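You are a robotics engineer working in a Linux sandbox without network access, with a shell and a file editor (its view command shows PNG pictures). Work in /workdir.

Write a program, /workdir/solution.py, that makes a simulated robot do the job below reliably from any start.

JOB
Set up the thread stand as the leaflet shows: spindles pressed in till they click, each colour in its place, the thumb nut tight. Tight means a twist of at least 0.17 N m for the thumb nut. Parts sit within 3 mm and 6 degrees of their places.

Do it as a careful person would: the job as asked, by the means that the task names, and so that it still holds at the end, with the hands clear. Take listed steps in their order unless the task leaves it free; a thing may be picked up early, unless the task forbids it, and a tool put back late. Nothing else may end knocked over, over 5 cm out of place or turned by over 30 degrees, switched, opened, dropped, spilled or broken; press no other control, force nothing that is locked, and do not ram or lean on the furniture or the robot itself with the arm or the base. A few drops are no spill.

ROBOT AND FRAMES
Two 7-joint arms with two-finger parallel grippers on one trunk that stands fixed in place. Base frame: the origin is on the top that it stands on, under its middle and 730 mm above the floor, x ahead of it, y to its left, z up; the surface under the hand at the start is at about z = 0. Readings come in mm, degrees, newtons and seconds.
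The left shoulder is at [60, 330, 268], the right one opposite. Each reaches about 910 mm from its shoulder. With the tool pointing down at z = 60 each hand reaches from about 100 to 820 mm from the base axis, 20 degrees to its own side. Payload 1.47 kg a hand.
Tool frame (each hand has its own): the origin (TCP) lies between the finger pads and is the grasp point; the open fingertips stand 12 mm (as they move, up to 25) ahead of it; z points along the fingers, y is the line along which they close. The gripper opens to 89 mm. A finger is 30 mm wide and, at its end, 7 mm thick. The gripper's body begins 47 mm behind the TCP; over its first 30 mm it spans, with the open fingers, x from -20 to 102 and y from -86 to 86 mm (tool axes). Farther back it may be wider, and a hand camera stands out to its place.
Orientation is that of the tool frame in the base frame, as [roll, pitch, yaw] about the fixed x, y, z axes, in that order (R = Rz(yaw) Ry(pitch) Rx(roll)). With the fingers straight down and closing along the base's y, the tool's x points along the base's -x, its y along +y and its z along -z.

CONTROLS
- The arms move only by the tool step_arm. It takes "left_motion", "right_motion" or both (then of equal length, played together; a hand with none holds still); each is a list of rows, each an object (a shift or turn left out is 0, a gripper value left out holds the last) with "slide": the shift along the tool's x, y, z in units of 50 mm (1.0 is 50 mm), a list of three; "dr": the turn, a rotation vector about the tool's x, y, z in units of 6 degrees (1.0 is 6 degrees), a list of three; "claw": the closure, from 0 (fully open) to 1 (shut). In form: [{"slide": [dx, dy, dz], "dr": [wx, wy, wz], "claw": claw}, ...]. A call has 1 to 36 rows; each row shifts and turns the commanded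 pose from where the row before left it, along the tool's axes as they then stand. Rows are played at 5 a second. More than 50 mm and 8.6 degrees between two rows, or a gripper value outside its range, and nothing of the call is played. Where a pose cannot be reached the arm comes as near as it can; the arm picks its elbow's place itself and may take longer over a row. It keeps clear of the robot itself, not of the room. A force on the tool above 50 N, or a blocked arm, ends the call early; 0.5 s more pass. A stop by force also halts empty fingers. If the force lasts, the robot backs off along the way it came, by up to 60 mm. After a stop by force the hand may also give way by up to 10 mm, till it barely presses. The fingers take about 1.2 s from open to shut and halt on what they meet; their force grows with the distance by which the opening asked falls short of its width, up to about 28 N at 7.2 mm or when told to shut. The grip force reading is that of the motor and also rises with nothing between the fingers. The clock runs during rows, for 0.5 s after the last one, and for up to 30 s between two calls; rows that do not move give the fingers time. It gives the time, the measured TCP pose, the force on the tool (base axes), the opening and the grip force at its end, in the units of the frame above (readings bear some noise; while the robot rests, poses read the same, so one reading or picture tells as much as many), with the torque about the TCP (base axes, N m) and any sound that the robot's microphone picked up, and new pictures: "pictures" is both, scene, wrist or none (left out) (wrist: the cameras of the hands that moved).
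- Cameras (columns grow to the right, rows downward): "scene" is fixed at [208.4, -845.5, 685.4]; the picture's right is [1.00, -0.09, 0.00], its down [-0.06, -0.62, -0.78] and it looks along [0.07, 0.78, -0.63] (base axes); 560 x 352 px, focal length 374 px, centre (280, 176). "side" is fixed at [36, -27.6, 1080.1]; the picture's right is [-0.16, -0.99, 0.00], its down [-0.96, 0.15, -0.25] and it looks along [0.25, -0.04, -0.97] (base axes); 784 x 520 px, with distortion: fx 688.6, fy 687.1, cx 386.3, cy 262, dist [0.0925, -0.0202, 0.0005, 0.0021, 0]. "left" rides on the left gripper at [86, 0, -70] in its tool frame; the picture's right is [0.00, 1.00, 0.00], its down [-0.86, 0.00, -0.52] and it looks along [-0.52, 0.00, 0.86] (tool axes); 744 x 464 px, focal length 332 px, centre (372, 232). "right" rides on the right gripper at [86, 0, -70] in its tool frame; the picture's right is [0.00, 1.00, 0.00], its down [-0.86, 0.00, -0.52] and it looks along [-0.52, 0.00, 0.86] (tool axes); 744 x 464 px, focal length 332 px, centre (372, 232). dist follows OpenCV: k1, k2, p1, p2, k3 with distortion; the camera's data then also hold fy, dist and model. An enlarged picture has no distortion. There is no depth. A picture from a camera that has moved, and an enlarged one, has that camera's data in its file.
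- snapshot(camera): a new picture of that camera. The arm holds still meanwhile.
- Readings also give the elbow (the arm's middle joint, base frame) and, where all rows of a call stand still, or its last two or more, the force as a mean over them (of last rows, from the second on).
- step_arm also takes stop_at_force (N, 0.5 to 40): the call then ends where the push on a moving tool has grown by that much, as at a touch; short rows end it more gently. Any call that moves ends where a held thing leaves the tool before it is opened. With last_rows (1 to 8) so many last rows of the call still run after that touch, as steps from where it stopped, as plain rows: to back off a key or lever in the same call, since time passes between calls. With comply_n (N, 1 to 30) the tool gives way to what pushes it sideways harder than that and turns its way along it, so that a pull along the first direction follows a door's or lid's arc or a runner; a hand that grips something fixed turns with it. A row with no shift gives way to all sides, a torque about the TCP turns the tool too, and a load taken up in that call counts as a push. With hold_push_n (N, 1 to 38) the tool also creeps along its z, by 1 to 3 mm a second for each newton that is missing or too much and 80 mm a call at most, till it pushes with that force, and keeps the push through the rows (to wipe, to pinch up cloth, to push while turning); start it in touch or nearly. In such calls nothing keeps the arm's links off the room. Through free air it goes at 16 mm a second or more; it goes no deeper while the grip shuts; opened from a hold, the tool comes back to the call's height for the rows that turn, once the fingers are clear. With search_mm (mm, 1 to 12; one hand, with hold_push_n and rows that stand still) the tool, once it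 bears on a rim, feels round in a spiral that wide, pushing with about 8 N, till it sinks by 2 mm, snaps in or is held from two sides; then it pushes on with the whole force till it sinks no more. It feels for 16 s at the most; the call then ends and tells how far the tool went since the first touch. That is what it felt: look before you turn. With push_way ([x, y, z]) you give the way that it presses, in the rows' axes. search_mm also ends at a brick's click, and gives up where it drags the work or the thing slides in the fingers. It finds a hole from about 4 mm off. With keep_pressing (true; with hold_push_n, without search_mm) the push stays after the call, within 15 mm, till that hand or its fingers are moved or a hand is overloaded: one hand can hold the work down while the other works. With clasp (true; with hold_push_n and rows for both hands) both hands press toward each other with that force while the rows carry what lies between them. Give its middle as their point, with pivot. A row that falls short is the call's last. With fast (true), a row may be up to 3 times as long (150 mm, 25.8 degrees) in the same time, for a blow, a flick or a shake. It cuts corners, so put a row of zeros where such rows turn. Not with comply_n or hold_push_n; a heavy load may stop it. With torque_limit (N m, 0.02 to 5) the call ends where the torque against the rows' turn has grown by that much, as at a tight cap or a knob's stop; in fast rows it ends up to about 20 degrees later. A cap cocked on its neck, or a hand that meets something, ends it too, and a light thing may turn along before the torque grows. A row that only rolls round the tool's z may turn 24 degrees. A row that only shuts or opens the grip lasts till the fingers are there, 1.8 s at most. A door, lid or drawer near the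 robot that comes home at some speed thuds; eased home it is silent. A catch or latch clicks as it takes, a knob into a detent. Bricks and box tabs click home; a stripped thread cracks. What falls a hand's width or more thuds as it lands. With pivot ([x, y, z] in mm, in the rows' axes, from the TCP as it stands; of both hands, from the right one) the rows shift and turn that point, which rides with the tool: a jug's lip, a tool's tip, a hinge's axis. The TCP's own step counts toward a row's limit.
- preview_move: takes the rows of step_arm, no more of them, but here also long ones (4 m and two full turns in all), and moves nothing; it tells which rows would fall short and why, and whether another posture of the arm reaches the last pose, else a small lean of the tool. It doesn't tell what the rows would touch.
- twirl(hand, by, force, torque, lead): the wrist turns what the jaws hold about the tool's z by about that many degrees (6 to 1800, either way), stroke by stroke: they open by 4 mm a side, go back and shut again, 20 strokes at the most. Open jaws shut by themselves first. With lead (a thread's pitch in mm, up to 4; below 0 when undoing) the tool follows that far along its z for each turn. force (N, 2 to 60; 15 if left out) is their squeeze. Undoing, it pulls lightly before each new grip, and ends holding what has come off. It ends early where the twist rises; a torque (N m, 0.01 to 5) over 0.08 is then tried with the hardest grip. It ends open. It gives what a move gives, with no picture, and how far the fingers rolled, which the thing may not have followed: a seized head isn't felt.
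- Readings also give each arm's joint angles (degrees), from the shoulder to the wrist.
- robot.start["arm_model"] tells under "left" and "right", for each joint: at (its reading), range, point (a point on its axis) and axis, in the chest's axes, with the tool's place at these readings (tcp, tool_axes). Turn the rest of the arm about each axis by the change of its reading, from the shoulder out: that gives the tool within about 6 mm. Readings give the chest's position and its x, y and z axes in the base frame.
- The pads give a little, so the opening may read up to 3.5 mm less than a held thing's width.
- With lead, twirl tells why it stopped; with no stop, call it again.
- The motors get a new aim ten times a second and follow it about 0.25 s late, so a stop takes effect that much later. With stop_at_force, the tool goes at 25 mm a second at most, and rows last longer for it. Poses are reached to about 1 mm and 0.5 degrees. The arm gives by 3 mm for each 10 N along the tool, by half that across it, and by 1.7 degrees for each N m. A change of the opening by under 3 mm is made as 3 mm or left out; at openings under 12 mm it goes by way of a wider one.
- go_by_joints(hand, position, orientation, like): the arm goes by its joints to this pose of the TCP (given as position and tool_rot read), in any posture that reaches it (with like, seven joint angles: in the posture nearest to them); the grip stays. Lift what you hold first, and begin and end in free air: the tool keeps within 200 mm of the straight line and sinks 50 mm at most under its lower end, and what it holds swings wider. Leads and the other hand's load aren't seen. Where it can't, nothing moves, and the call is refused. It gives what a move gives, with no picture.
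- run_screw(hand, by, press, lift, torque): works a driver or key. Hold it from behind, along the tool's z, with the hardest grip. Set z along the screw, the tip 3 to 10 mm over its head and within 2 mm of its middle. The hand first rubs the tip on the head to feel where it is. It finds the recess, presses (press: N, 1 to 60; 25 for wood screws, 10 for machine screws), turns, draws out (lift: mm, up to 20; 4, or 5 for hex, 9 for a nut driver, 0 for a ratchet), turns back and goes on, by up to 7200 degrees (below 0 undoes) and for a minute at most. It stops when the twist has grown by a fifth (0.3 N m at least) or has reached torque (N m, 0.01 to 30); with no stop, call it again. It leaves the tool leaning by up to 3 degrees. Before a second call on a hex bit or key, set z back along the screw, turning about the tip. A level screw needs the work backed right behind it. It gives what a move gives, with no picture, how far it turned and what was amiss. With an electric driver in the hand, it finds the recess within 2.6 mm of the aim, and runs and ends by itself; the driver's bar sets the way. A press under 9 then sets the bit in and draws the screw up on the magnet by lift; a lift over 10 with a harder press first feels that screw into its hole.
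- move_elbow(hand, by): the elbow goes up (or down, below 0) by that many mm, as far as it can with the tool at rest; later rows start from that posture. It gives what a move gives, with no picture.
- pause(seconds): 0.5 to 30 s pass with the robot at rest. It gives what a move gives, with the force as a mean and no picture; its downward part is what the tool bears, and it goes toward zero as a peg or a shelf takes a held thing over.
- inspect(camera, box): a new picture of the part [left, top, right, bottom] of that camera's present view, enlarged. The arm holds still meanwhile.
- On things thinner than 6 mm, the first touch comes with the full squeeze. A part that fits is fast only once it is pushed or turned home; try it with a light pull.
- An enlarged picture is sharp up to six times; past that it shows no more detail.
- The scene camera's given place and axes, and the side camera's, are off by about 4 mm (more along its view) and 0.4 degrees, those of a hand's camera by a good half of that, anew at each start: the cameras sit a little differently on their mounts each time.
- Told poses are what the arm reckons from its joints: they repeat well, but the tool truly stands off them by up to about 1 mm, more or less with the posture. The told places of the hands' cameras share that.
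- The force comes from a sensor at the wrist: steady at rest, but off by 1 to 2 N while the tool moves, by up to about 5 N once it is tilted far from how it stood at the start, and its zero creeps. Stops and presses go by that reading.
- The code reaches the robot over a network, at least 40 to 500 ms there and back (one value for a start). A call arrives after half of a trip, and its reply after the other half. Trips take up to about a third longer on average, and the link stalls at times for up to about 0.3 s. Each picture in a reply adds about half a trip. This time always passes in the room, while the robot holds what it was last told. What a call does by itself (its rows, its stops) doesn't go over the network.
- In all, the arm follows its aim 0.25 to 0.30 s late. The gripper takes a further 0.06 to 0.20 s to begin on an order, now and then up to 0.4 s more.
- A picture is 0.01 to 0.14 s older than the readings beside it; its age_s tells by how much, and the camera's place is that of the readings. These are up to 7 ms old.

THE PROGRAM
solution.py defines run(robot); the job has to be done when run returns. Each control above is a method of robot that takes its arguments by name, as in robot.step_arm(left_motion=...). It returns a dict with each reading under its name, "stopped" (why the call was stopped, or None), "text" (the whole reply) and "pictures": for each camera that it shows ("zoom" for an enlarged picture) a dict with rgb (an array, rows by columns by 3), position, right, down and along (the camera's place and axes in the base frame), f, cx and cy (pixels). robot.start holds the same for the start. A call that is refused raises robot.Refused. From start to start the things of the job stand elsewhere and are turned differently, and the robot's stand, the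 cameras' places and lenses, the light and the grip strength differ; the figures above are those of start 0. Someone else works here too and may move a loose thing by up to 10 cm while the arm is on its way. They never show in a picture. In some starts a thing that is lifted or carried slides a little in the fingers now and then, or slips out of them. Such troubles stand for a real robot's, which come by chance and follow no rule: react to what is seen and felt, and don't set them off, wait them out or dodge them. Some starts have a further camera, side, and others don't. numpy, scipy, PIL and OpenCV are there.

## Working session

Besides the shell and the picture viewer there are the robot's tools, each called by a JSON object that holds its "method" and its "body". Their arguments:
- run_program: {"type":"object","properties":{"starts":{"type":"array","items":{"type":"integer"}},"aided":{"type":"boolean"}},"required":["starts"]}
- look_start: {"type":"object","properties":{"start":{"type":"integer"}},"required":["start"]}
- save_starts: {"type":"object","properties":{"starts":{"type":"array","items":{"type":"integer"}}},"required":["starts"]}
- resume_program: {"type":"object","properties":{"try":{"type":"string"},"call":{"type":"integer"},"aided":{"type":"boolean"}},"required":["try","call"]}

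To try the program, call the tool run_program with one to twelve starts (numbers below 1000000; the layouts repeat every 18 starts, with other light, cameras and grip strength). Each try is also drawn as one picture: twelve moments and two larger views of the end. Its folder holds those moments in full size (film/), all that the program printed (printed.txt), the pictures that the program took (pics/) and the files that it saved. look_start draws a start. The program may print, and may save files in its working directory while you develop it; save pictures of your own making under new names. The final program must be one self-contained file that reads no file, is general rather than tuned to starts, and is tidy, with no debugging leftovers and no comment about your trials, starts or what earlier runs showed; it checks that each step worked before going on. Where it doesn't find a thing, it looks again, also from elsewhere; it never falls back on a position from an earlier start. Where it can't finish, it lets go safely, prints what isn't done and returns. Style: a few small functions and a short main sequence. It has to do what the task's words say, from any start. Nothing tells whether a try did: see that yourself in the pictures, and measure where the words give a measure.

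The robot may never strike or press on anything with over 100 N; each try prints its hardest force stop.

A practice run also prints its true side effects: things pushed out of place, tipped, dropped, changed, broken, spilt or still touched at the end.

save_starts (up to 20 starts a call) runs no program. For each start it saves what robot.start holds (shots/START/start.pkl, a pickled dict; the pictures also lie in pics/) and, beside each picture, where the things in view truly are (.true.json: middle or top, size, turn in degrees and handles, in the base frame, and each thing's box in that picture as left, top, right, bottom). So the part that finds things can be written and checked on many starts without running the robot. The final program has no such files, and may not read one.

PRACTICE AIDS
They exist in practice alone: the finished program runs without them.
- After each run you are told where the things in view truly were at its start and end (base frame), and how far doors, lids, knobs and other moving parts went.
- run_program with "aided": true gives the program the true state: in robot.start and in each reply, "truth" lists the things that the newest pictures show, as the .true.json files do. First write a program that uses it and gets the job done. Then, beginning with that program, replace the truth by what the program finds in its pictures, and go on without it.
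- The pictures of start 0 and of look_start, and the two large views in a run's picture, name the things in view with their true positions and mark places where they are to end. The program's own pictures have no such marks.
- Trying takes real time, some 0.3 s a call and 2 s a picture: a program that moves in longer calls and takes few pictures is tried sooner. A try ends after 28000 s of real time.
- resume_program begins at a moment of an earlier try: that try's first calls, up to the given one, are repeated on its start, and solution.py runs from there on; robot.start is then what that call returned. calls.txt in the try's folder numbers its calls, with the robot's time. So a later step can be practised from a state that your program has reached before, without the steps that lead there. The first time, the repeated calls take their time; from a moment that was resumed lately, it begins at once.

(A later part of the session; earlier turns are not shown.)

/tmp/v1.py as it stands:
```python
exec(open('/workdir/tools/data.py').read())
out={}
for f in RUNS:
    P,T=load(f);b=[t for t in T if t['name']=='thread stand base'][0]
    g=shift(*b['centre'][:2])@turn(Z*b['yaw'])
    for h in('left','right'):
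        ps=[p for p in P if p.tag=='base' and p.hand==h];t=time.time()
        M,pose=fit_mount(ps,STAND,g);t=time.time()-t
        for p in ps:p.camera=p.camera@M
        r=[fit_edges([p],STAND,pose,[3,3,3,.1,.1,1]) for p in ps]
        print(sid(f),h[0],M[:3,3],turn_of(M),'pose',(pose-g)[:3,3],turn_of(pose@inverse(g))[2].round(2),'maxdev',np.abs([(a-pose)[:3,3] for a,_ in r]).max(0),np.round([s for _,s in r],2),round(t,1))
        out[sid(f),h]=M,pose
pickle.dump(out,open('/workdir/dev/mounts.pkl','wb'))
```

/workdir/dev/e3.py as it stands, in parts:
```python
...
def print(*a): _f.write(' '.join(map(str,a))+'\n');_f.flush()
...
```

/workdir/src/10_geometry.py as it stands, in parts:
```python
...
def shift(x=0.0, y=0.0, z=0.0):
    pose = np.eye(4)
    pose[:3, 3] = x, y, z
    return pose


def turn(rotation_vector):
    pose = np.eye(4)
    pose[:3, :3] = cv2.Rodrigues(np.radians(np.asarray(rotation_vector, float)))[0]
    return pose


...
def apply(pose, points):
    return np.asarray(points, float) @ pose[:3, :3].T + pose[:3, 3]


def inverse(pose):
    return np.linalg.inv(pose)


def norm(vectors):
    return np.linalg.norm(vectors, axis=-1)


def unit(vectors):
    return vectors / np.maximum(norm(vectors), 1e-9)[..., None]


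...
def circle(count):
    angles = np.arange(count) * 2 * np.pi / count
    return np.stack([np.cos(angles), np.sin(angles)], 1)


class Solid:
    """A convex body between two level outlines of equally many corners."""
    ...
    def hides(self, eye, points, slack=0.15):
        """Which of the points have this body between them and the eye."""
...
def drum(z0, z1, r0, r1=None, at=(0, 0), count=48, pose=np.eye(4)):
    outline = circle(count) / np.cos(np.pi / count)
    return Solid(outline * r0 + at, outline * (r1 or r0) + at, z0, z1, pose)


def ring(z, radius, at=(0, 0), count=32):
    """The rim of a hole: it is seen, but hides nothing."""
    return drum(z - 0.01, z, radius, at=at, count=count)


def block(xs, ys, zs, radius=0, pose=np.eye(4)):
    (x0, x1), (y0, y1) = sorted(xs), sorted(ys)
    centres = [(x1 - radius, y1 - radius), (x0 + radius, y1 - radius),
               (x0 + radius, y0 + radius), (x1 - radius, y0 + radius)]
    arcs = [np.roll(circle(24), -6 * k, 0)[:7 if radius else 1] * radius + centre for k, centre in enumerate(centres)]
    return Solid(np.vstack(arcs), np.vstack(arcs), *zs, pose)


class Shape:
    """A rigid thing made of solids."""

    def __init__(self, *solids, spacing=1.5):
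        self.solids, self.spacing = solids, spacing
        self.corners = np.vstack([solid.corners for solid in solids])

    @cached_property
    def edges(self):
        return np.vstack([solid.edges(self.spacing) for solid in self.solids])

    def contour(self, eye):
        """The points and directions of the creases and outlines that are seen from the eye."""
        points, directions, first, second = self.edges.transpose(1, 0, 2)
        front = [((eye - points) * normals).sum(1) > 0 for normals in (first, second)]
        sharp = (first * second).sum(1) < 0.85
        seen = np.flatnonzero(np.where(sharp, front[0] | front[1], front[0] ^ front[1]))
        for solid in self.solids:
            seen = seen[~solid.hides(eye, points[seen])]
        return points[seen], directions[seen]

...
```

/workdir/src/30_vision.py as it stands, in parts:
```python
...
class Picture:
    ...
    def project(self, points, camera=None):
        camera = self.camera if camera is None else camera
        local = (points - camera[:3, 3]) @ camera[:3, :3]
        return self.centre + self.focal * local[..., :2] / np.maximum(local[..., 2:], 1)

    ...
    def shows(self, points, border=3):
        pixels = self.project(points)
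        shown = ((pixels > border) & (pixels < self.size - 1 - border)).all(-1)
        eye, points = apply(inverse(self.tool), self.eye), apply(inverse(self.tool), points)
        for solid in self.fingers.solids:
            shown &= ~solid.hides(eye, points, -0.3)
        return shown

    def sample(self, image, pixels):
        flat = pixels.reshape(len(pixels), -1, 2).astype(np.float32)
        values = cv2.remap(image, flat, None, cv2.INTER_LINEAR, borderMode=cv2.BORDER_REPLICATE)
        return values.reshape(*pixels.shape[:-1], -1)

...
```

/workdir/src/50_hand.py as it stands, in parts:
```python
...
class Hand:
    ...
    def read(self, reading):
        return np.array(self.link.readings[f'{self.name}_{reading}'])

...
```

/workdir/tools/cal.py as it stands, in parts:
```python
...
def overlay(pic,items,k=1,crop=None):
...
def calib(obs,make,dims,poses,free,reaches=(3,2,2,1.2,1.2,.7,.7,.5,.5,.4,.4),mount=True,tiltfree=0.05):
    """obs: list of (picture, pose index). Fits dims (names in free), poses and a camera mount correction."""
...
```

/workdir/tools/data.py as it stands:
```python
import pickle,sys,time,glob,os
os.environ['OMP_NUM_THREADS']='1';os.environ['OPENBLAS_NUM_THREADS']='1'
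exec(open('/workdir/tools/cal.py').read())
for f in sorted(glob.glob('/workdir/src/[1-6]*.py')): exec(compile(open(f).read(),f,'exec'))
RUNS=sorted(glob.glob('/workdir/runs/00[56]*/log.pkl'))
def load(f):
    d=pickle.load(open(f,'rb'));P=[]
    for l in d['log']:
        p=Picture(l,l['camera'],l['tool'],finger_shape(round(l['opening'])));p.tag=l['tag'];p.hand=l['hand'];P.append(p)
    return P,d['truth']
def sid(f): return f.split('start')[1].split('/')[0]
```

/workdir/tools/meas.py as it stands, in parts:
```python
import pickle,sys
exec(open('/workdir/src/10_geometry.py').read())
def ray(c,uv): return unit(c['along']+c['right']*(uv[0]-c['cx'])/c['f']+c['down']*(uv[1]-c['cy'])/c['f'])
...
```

```bash
cd /workdir && cat > /tmp/v2.py <<'E'
exec(open('/workdir/tools/data.py').read())
import io,contextlib
MM=pickle.load(open('/workdir/dev/mounts.pkl','rb'))
def base(hl,hw,pz,pe,cr,du,dv,dz,dr,hr,hr2,hz,sv,sw,sz,pu,pv,pr,ph,fz):
    s=[block((-hl,hl),(-hw,hw),(fz,pe),cr),block((-sw,sw),(sv-sw,sv+sw),(pz,sz))]
    for u in(-du,0,du): s+=[drum(pz,dz,dr,at=(u,dv)),ring(dz,hr,(u,dv))]
    for u in(-pu,pu): s+=[drum(pz,ph-1,pr,at=(u,pv),count=16),drum(ph-1,ph,pr,pr-1,at=(u,pv),count=16)]
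    sh=Shape(*s,spacing=4.01)
    extra=np.vstack([ring(dz-hz,hr2,(u,dv)).edges(3) for u in(-du,0,du)])
    class S2:
        edges=np.vstack([sh.edges,extra])
        def contour(s,eye):
            p,d=sh.contour(eye);return np.vstack([p,extra[::2,0]]),np.vstack([d,extra[::2,1]])
    return S2()
D0=dict(hl=124.5,hw=61.7,pz=20,pe=19,cr=21,du=75,dv=-10,dz=30.5,dr=25.9,hr=5.6,hr2=4.2,hz=1.5,sv=42,sw=11.3,sz=50,pu=37.5,pv=-47,pr=2.6,ph=35,fz=0)
A=[]
for f in RUNS[::2]:
    P,T=load(f)
    for h in('left','right'):
        M,pose=MM[sid(f),h]
        ps=[p for p in P if p.tag=='base' and p.hand==h]
        for p in ps:p.camera=p.camera@M
        with contextlib.redirect_stdout(io.StringIO()):
            sh,Ps,D,M2=calib([(p,0) for p in ps],base,D0,[pose],[k for k in D0 if k!='dv'],reaches=(1.5,1.2,1,.7,.7,.5,.5,.4))
        A.append([D[k]+(Ps[0][2,3] if k in('pz','pe','dz','sz','ph','fz') else 0) for k in D0])
A=np.array(A)
print(', '.join(f'{k}={m:.2f}±{s:.2f}' for k,m,s in zip(D0,np.median(A,0),A.std(0))))
cv2.imwrite('/workdir/view/a.png',overlay(ps[3],[(sh,Ps[0])],k=2))
E
time python3 /tmp/v2.py
```

```text
hl=124.45±0.81, hw=61.51±0.47, pz=19.85±0.36, pe=18.48±0.33, cr=21.58±0.42, du=74.80±0.54, dv=-10.00±0.00, dz=31.94±0.33, dr=25.75±0.19, hr=5.45±0.08, hr2=4.03±0.08, hz=1.46±0.05, sv=41.88±0.41, sw=11.31±0.08, sz=49.79±0.37, pu=37.40±0.28, pv=-46.93±0.23, pr=2.57±0.02, ph=34.58±0.38, fz=-0.32±2.62
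real	1m1.529s
user	1m1.335s
sys	0m0.168s
```

View /workdir/view/a.png

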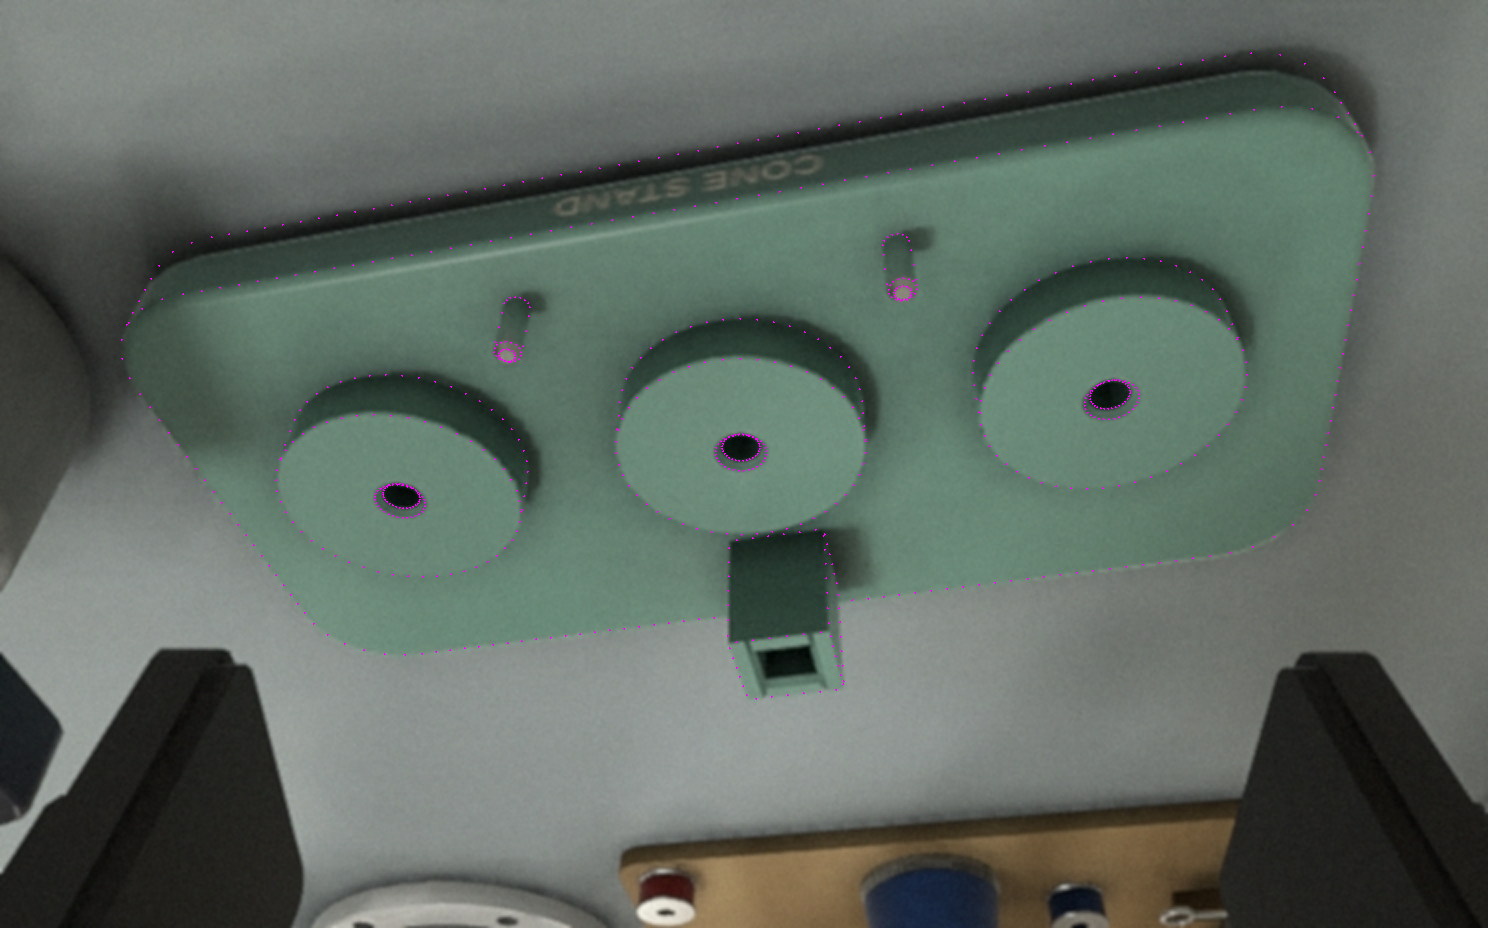

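```bash
cd /workdir && python3 - <<'E'
s=open('src/10_geometry.py').read()
s=s.replace('''    """A rigid thing made of solids."""

    def __init__(self, *solids, spacing=1.5):
        self.solids, self.spacing = solids, spacing
''','''    """A rigid thing made of solids. Its marks are rims of holes: they are seen, but hide nothing."""

    def __init__(self, *solids, marks=(), spacing=1.5):
        self.solids, self.marks, self.spacing = solids, marks, spacing
''')
s=s.replace('''        return np.vstack([solid.edges(self.spacing) for solid in self.solids])
''','''        return np.vstack([solid.edges(self.spacing) for solid in self.solids] + list(self.marks))
''')
s=s.replace('''        for solid in self.solids:
            seen = seen[~solid.hides(eye, points[seen])]
''','''        probes = points + 2 * first * (norm(second) == 0)[:, None]
        for solid in self.solids:
            seen = seen[~solid.hides(eye, probes[seen])]
''')
s=s.replace('''def ring(z, radius, at=(0, 0), count=32):
    """The rim of a hole: it is seen, but hides nothing."""
    return drum(z - 0.01, z, radius, at=at, count=count)
''','''def rim(z, radius, at=(0, 0), count=32, facing=1, square=False):
    """The edge of a round or square hole in a level face, in the form of Solid.edges."""
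    out = circle(count)
    points = out / np.abs(out).max(1, keepdims=True) if square else out
    out = np.trunc(points * 1.001) if square else out
    rows = np.zeros((count, 4, 3))
    rows[:, 0], rows[:, 1, :2], rows[:, 2] = np.c_[points * radius + at, np.full(count, z)], out[:, ::-1] * [-1, 1], Z * facing
    return rows[norm(out) < 1.1]
''')
open('src/10_geometry.py','w').write(s)
E
cat > src/20_models.py <<'E'


# ------------------------------------------------------------------ the kit

# In the stand's frame x runs to the right and y to the mast, as in the leaflet's view from above.
PLATE_TOP, SEAT_TOP, PIN_TOP, SOCKET_TOP = 20.0, 32.0, 34.8, 50.0
SEATS = ((-75, -10), (0, -10), (75, -10))
PINS = ((-37.5, -47), (37.5, -47))
SOCKET = (0, 42)
BOARD_TOP = 8.0
RACK_SPINDLES = ((-15, -65), (-15, 0), (-15, 65))
RACK_MAST = (80, 50)


def post(at, half, zs):
    return block((at[0] - half, at[0] + half), (at[1] - half, at[1] + half), zs)


STAND = Shape(
    block((-124.8, 124.8), (-61.7, 61.7), (4, 18.7), 21.6), post(SOCKET, 11.3, (PLATE_TOP, SOCKET_TOP)),
    *[drum(PLATE_TOP, SEAT_TOP, 25.85, at=at) for at in SEATS],
    *[drum(PLATE_TOP, PIN_TOP - 1, 2.6, at=at, count=12) for at in PINS],
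    marks=[rim(*size, at, 24) for at in SEATS for size in ((SEAT_TOP, 5.5), (SEAT_TOP - 1.5, 4.05))]
    + [rim(PIN_TOP, 1.6, at, 12) for at in PINS], spacing=4)
RACK = Shape(
    block((-125, 125), (-105, 105), (0, BOARD_TOP), 10), post(RACK_MAST, 12.6, (BOARD_TOP, 42)),
    *[drum(BOARD_TOP, 30, 10, at=at, count=24) for at in RACK_SPINDLES], spacing=4)
TRAY = Shape(block((-125, 125), (-110, 110), (0, BOARD_TOP), 10), spacing=4)
LECTERN = Shape(block((0, 297), (-210, 210), (-2, 0), pose=shift(z=8) @ turn(-60 * Y)), spacing=8)
BOBBIN = Shape(drum(0.8, 11.2, 10), drum(0, 0.8, 10.4), drum(11.2, 12, 10.4), marks=[rim(12, 3.4), rim(0, 3.4, facing=-1)])
SPINDLE = Shape(drum(1, 99, 4, count=24), drum(0, 1, 3, 4, count=24), drum(99, 100, 4, 3, count=24))
HOLDER = Shape(drum(0, 34, 16.9, 12), marks=[rim(34, 4.45)])
CONE = Shape(drum(4, 70, 23.9, 15.9), drum(0, 4, 24.9, 24.5), drum(70, 78, 11.2, 10), marks=[rim(78, 6.8)])
MAST = Shape(post((0, 0), 6, (0, 180.4)), post((0, 0), 4, (180.4, 188)),
             drum(188, 196.4, 3, count=16), drum(196.4, 198, 3, 2, count=16))
BAR = Shape(block((-92, 92), (-10, 10), (0, 8)), *[drum(4, 5, 5.7, at=(x, -27.2), count=24) for x, _ in SEATS],
            marks=[rim(8, 4.4, square=True)])
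NUT = Shape(drum(11, 19, 11.2), drum(0, 11, 7.9), drum(19, 21, 11.2, 9.7))
E
python3 /tmp/v1.py | cut -c1-150
cat > /tmp/v3.py <<'E'
exec(open('/workdir/tools/data.py').read())
import io,contextlib
MM=pickle.load(open('/workdir/dev/mounts.pkl','rb'))
K={'thread cone':(lambda fh,f0,f1,r0,r1,h1,t0,t1,hr,h:Shape(drum(0,fh,f0,f1),drum(fh,h1,r0,r1),drum(h1,h,t0,t1),marks=[rim(h,hr)]),dict(fh=4,f0=24.9,f1=24.5,r0=23.9,r1=15.9,h1=70,t0=11.2,t1=10,hr=6.8,h=78)),
'bobbin':(lambda r,t,t2,r0,hr,h:Shape(drum(0,t,r),drum(t,h-t2,r0),drum(h-t2,h,r),marks=[rim(h,hr)]),dict(r=10.45,t=.8,t2=.8,r0=10,hr=3.4,h=12)),
'holder':(lambda r0,r1,hr,h:Shape(drum(0,h,r0,r1),marks=[rim(h,hr)]),dict(r0=16.9,r1=12,hr=4.45,h=34)),
'nut':(lambda r0,h0,r1,h1,r2,h:Shape(drum(0,h0,r0),drum(h0,h1,r1),drum(h1,h,r1,r2)),dict(r0=7.9,h0=11,r1=11.2,h1=19,r2=9.7,h=21))}
for key,(make,D0) in K.items():
  A=[]
  for f in RUNS[:7]:
    P,T=load(f)
    for t in T:
        if key not in t['name'] or t['tilt']: continue
        c=np.array(t['centre']);ps=[p for p in P if p.tag==t['name'] and norm(p.project(c)-p.size/2)<40]
        if len(ps)<2: continue
        for p in ps:p.camera=p.camera@MM[sid(f),p.hand][0]
        with contextlib.redirect_stdout(io.StringIO()):
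            sh,Ps,D,M2=calib([(p,0) for p in ps],make,D0,[shift(c[0],c[1],t['foot_top_z'][0])],[],reaches=(2,1.5,1.2,1,.7),mount=False)
            sh,Ps,D,M2=calib([(p,0) for p in ps],make,D0,Ps,list(D0),reaches=(.7,.5,.4,.3,.3) if key!='bobbin' else (.3,.25,.25),mount=False)
        A.append([D[k] for k in D0]+[Ps[0][2,3]-t['foot_top_z'][0]]);break
  A=np.array(A)
  print(key,len(A),', '.join(f'{k}={m:.2f}±{s:.2f}' for k,m,s in zip(list(D0)+['dz'],np.median(A,0),A.std(0))))
E
time python3 /tmp/v3.py
```

```text
0 l [ 0.4   0.94 -0.44] [-0.05  0.18  0.02] pose [-0.09  0.52 -0.1 ] -0.28 maxdev [0.26 0.15 0.36] [0.9  0.91 0.92 0.87] 0.6
0 r [ 2.54 -4.   -2.18] [ 0.15  0.   -0.05] pose [-0.32 -0.11  0.34] -0.12 maxdev [0.3  0.3  0.54] [0.88 0.88 0.92 0.85] 0.4
21 l [-0.32  1.81  0.91] [-0.15 -0.06 -0.08] pose [ 0.22 -0.38 -0.06] -0.51 maxdev [0.17 0.05 0.26] [0.89 0.9  0.88 0.85] 0.5
21 r [ 1.85 -2.16 -2.32] [0.13 0.12 0.  ] pose [ 0.64 -0.56  0.03] -0.51 maxdev [0.17 0.23 0.5 ] [0.88 0.84 0.8  0.74] 0.4
22 l [ 1.45 -2.51  0.79] [ 0.28  0.05 -0.1 ] pose [-0.58  0.01 -0.02] -0.17 maxdev [0.39 0.21 0.52] [0.82 0.87 0.79 0.87] 0.4
22 r [ 0.12 -2.66 -1.75] [ 0.15 -0.19 -0.1 ] pose [-0.23 -0.18  0.15] -0.04 maxdev [0.21 0.15 0.16] [0.94 0.92 0.87 0.88] 0.4
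25 l [-0.15 -0.61 -1.21] [ 0.06 -0.15 -0.09] pose [ 0.25  0.21 -0.06] -0.19 maxdev [0.19 0.14 0.41] [0.9  0.88 0.88 0.92] 0.4
25 r [ 0.89 -2.42 -4.01] [-0.01 -0.01  0.02] pose [-0.06 -0.02  0.14] 0.19 maxdev [0.2  0.16 0.29] [0.87 0.88 0.83 0.85] 0.4
26 l [-0.75  1.36  3.05] [ 0.1  -0.07 -0.01] pose [ 0.45  0.63 -0.52] 0.12 maxdev [0.4  0.2  0.73] [0.83 0.88 0.88 0.87] 0.4
26 r [ 0.21 -0.94 -0.73] [ 0.04 -0.1  -0.08] pose [-0.12  1.09 -0.  ] -0.39 maxdev [0.37 0.31 0.93] [0.82 0.86 0.87 0.85] 0.4
28 l [ 1.05  0.83 -1.34] [-0.12  0.11 -0.08] pose [ 0.42  0.2  -0.09] 0.28 maxdev [0.3  0.24 0.28] [0.81 0.85 0.83 0.78] 0.6
28 r [ 2.94 -2.52 -0.02] [ 0.01  0.12 -0.13] pose [ 0.66 -0.24 -0.34] 0.06 maxdev [0.28 0.29 0.63] [0.9  0.85 0.91 0.9 ] 0.4
30 l [ 1.43 -0.76 -0.38] [ 0.1   0.11 -0.02] pose [-0.11 -0.41  0.17] -0.05 maxdev [0.18 0.07 0.52] [0.88 0.89 0.92 0.88] 0.4
30 r [ 0.46 -2.25 -0.63] [ 0.11 -0.07 -0.04] pose [ 0.39  0.41 -0.47] 0.21 maxdev [0.24 0.23 0.69] [0.86 0.83 0.85 0.83] 0.4
31 l [ 0.96  1.22 -0.4 ] [-0.04  0.01  0.02] pose [ 0.06  0.2  -0.27] 0.36 maxdev [0.29 0.36 0.25] [0.86 0.89 0.93 0.88] 0.4
31 r [-0.73 -0.81 -3.86] [-0.11  0.04  0.03] pose [-0.3  -0.04 -0.03] 0.64 maxdev [0.15 0.21 0.25] [0.82 0.85 0.9  0.88] 0.4
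33 l [-1.33  0.72 -3.08] [-0.07 -0.02 -0.02] pose [-0.43  0.94 -0.21] -0.06 maxdev [0.39 0.21 0.76] [0.87 0.89 0.92 0.9 ] 0.4
33 r [-0.17 -0.74  3.39] [-0.11  0.16  0.04] pose [-0.35  0.43  0.34] -0.08 maxdev [0.32 0.25 0.38] [0.83 0.79 0.85 0.77] 0.4
34 l [0.26 0.85 1.93] [0.02 0.02 0.05] pose [-0.41  0.51 -0.19] -0.18 maxdev [0.14 0.14 0.44] [0.85 0.88 0.89 0.83] 0.5
34 r [ 1.16  0.74 -0.5 ] [ 0.01 -0.08 -0.05] pose [-0.24  0.39 -0.13] -0.28 maxdev [0.37 0.29 0.25] [0.9  0.89 0.89 0.83] 0.4
35 l [ 1.55 -0.09 -2.32] [-0.04  0.07 -0.03] pose [-0.24  0.14  0.05] -0.13 maxdev [0.15 0.09 0.32] [0.87 0.9  0.89 0.86] 0.4
35 r [-0.42  0.87 -1.53] [ 0.   -0.06 -0.08] pose [ 0.09  0.7  -0.18] -0.19 maxdev [0.13 0.39 0.63] [0.78 0.78 0.81 0.74] 0.4
thread cone 7 fh=5.90±0.82, f0=25.11±0.07, f1=24.08±0.40, r0=24.00±0.08, r1=15.67±0.06, h1=70.78±0.71, t0=11.25±0.03, t1=10.07±0.02, hr=6.81±0.04, h=77.97±0.70, dz=0.11±0.50
bobbin 7 r=10.46±0.06, t=0.13±0.13, t2=0.65±0.26, r0=9.87±0.02, hr=3.24±0.08, h=11.34±0.33, dz=-0.09±0.39
holder 7 r0=17.20±0.06, r1=12.01±0.02, hr=4.47±0.02, h=33.46±0.13, dz=0.57±0.24
nut 6 r0=7.97±0.05, h0=10.46±0.13, r1=11.35±0.07, h1=18.58±0.15, r2=9.75±0.03, h=20.89±0.20, dz=0.40±0.26
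real	0m23.778s
user	0m23.385s
sys	0m0.344s
```

```bash
cd /workdir && python3 - <<'E'
s=open('src/20_models.py').read()
s=s.replace("drum(0.8, 11.2, 10), drum(0, 0.8, 10.4), drum(11.2, 12, 10.4), marks=[rim(12, 3.4), rim(0, 3.4, facing=-1)]","drum(0.8, 10.8, 9.9), drum(0, 0.8, 10.45), drum(10.8, 11.6, 10.45),\n               marks=[rim(11.6, 3.3), rim(0, 3.3, facing=-1)]")
s=s.replace("drum(0, 34, 16.9, 12)","drum(0, 34, 17.1, 12)")
s=s.replace("drum(4, 70, 23.9, 15.9), drum(0, 4, 24.9, 24.5), drum(70, 78, 11.2, 10)","drum(5.5, 70.7, 24, 15.7), drum(0, 5.5, 25.1, 24.1), drum(70.7, 78, 11.25, 10.05)")
s=s.replace("drum(11, 19, 11.2), drum(0, 11, 7.9), drum(19, 21, 11.2, 9.7)","drum(10.8, 18.9, 11.3), drum(0, 10.8, 7.95), drum(18.9, 21.1, 11.3, 9.75)")
open('src/20_models.py','w').write(s)
E
cat >> tools/data.py <<'E'
MM=pickle.load(open('/workdir/dev/mounts.pkl','rb'))
def loadc(f):
    P,T=load(f)
    for p in P:p.camera=p.camera@MM[sid(f),p.hand][0]
    return P,T
E
cat > /tmp/v4.py <<'E'
exec(open('/workdir/tools/data.py').read())
S={}
def add(k,p,pts,ref):
    pts=pts[p.shows(pts)]
    if len(pts): S.setdefault(k,[]).append(np.log((p.sample(cv2.GaussianBlur(p.rgb.astype(np.float32),(0,0),1),p.project(pts))+4)/(ref+4)))
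for f in RUNS:
    P,T=loadc(f);ref={}
    for p in P:
        if p.tag=='park':
            g=np.array([(x,y,0) for x in range(120,450,10) for y in range(-450,450,10)],float);g=g[p.shows(g)]
            c=p.sample(p.rgb.astype(np.float32),p.project(g));c=c[(c.max(1)-c.min(1))<0.17*c.max(1)];ref[p.hand]=np.median(c,0)
    print(sid(f),ref,end=' ')
    for p in P:
        r=ref[p.hand]
        for t in T:
            n=t['name'];c=np.array(t['centre']);pose=shift(c[0],c[1],t['foot_top_z'][0])@turn(Z*t['yaw'])
            if t['tilt']: continue
            own=(p.tag==n and norm(p.project(c)-p.size/2)<40) or p.tag.startswith('survey')
            if not own: continue
            def side(sol,k):
                e=apply(inverse(pose),p.eye);m=(sol.normals[:-2]*unit(e-sol.low)).sum(1)>(.25 if 'bob' in k else 0.1)
                for u in(.25,.5,.75):add(k,p,apply(pose,(sol.low*u+sol.high*(1-u))[m]),r)
            if 'thread cone' in n: side(CONE.solids[0],n.split()[0])
            if 'bobbin' in n and p.tag==n: side(BOBBIN.solids[0],n)
            if 'holder' in n: side(HOLDER.solids[0],'black');add('black',p,apply(pose,rim(34,8)[::4,0]),r)
            if 'nut' in n: side(NUT.solids[0],'nut');add('nut',p,apply(pose,rim(21,6)[:,0]),r)
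            if 'bar' in n: add('bar',p,apply(pose,[(x,12,8) for x in range(-85,85,6)]),r)
            if 'base' in n: add('green',p,apply(pose,[(x,y,20) for x in range(-105,105,20) for y in range(-45,45,20)]),r)
            if 'board' in n:
                add('wood',p,apply(pose,[(x,y,8) for x in range(-95,95,12) for y in range(-115,115,12)]),r)
                add('table',p,apply(pose,rim(0,185,count=90)[:,0]),r)
S={k:np.vstack(v) for k,v in S.items()}
col=dict(table=(160,160,160),wood=(40,90,150),green=(80,200,80),black=(0,0,0),bar=(120,0,120),red=(0,0,255),blue=(255,0,0),yellow=(0,220,240),nut=(0,140,255));col['red bobbin']=(180,120,255);col['blue bobbin']=(255,200,0)
im=np.full((700,1800,3),255,np.uint8)
for j in range(3):
    for g in np.arange(-2,2.01,.25):
        cv2.line(im,(int(j*600+300+g*150),0),(int(j*600+300+g*150),700),(230,230,230) if g%1 else (190,190,190));cv2.line(im,(j*600,int(300-g*150*1.3)),(j*600+600,int(300-g*150*1.3)),(230,230,230) if g%1 else (190,190,190))
for k in col:
    v=S[k];v=v[np.random.permutation(len(v))[:2500]];a,b,l=v[:,0]-v[:,1],v[:,2]-v[:,1],v.max(1)
    for j,(x,y) in enumerate(((a,b),(b,l),(a,l))):
        im[np.clip(300-y*195,0,699).astype(int),np.clip(j*600+300+x*150,0,1799).astype(int)]=col[k]
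    print('\n',k,'a',np.percentile(a,[3,15,50,85,97]),'b',np.percentile(b,[3,15,50,85,97]),'l',np.percentile(l,[3,15,50,85,97]),end='')
cv2.imwrite('/workdir/view/a.png',im)
E
python3 /tmp/v4.py | sed 's/array//g; s/, dtype=float32//g'
```

```text
0 {'right': ([126.77, 128.35, 124.05]), 'left': ([127.04, 134.07, 133.02])} 21 {'right': ([134.48, 139.23, 129.39]), 'left': ([152.09, 154.28, 144.11])} 22 {'right': ([147.47, 151.88, 145.4 ]), 'left': ([150.1 , 156.16, 152.56])} 25 {'right': ([151.21, 157.08, 156.16]), 'left': ([154.94, 165.49, 165.49])} 26 {'right': ([143.37, 142.3 , 137.58]), 'left': ([135.88, 140.53, 134.33])} 28 {'right': ([145.45, 148.82, 148.97]), 'left': ([155.94, 161.1 , 157.83])} 30 {'right': ([116.08, 121.  , 115.7 ]), 'left': ([119.64, 119.03, 108.13])} 31 {'right': ([137.44, 137.  , 128.5 ]), 'left': ([145.11, 143.85, 129.4 ])} 33 {'right': ([132.53, 133.44, 129.17]), 'left': ([152.02, 157.16, 156.57])} 34 {'right': ([130.21, 132.32, 131.96]), 'left': ([144.34, 151.13, 151.09])} 35 {'right': ([133.29, 139.55, 134.42]), 'left': ([136.72, 137.59, 129.  ])} 
 table a [-0.01 -0.    0.    0.02  0.07] b [-0.07 -0.02 -0.    0.01  0.02] l [-0.51 -0.26 -0.04  0.09  0.19]
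 wood a [0.05 0.19 0.22 0.25 0.28] b [-0.39 -0.35 -0.32 -0.28  0.  ] l [-0.99 -0.36  0.03  0.16  0.29]
 green a [-0.29 -0.21 -0.19 -0.16 -0.13] b [-0.14 -0.1  -0.09 -0.07 -0.06] l [-0.87 -0.36 -0.05  0.07  0.14]
 black a [0.01 0.04 0.17 0.21 0.23] b [-0.3  -0.26 -0.18 -0.01  0.01] l [-1.56 -1.39 -1.04 -0.67 -0.29]
 bar a [0.03 0.04 0.05 0.07 0.2 ] b [-0.25 -0.03 -0.01  0.01  0.02] l [-1.36 -1.14 -0.93 -0.64 -0.52]
 red a [0.3  0.35 0.47 0.65 0.72] b [-0.14 -0.11 -0.07 -0.05 -0.03] l [-0.67 -0.57 -0.42 -0.21 -0.03]
 blue a [-0.14 -0.1  -0.02  0.03  0.07] b [0.05 0.1  0.17 0.28 0.32] l [-0.97 -0.78 -0.59 -0.36 -0.2 ]
 yellow a [0.18 0.21 0.25 0.29 0.31] b [-0.79 -0.7  -0.54 -0.37 -0.3 ] l [-0.59 -0.43 -0.29 -0.14  0.03]
 nut a [0.12 0.2  0.29 0.4  0.46] b [-1.21 -0.9  -0.78 -0.51 -0.22] l [-0.66 -0.48 -0.27  0.12  0.49]
 red bobbin a [0.06 0.43 0.58 0.69 0.86] b [-0.24 -0.18 -0.12 -0.05 -0.02] l [-1.13 -0.98 -0.83 -0.62 -0.09]
 blue bobbin a [-0.07 -0.03  0.02  0.07  0.12] b [-0.08  0.03  0.15  0.22  0.26] l [-1.45 -1.22 -1.06 -0.79 -0.15]
```

View /workdir/view/a.png

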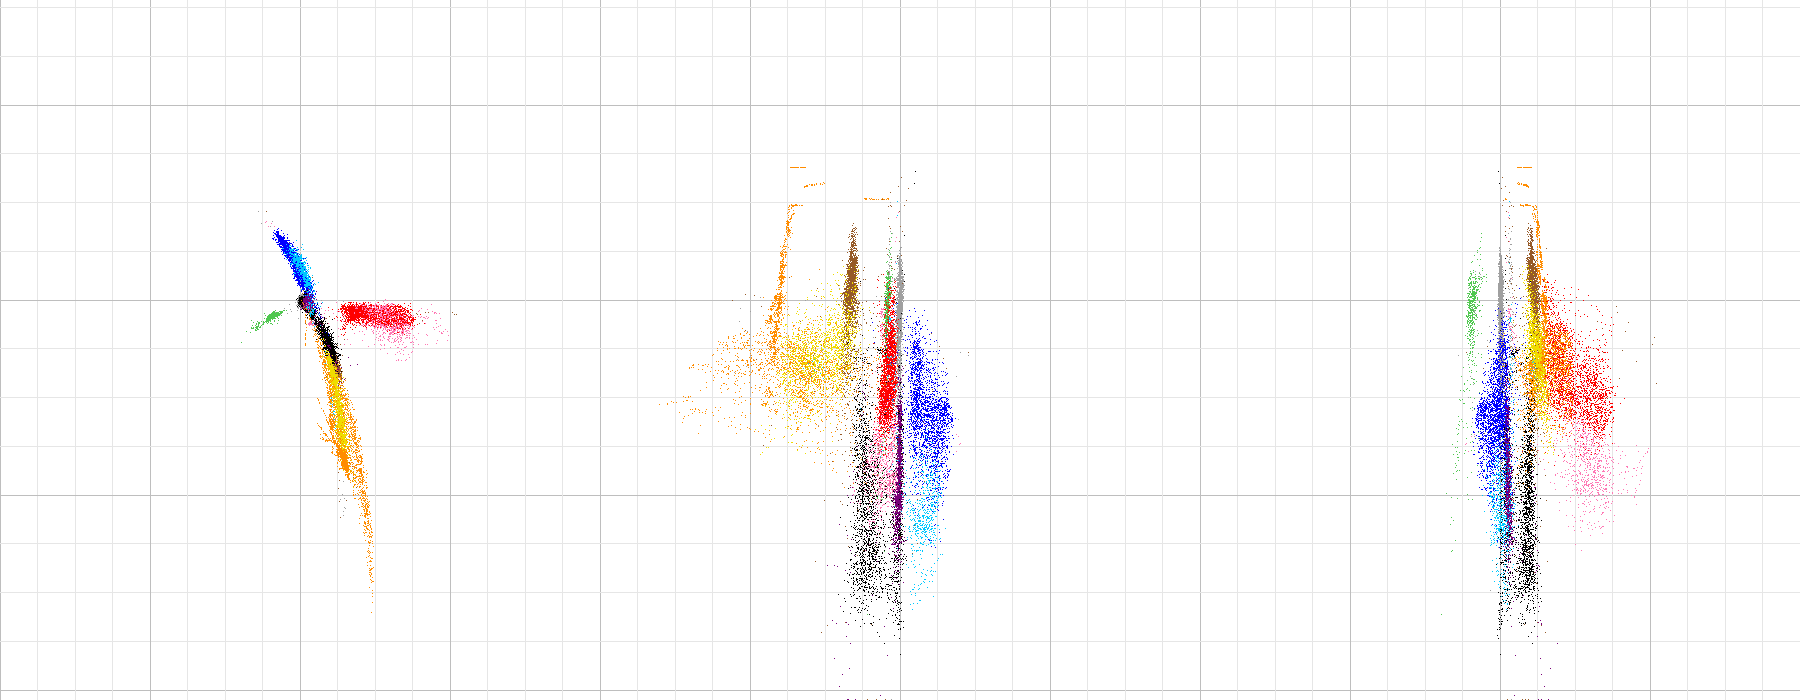

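```bash
cd /workdir && ls && wc -l src/* dev/* tools/*
```

```text
dev
pics
runs
shots
solution.py
src
start0
tools
view
  189 src/10_geometry.py
   39 src/20_models.py
  142 src/30_vision.py
   94 src/40_robot.py
  103 src/50_hand.py
   97 src/60_room.py
   19 dev/e1.py
   24 dev/e2.py
   62 dev/e3.py
   77 dev/lib0.py
   12 dev/mounts.pkl
   53 tools/cal.py
   16 tools/data.py
   10 tools/meas.py
   13 tools/summ.py
   14 tools/tile.py
  964 total
```

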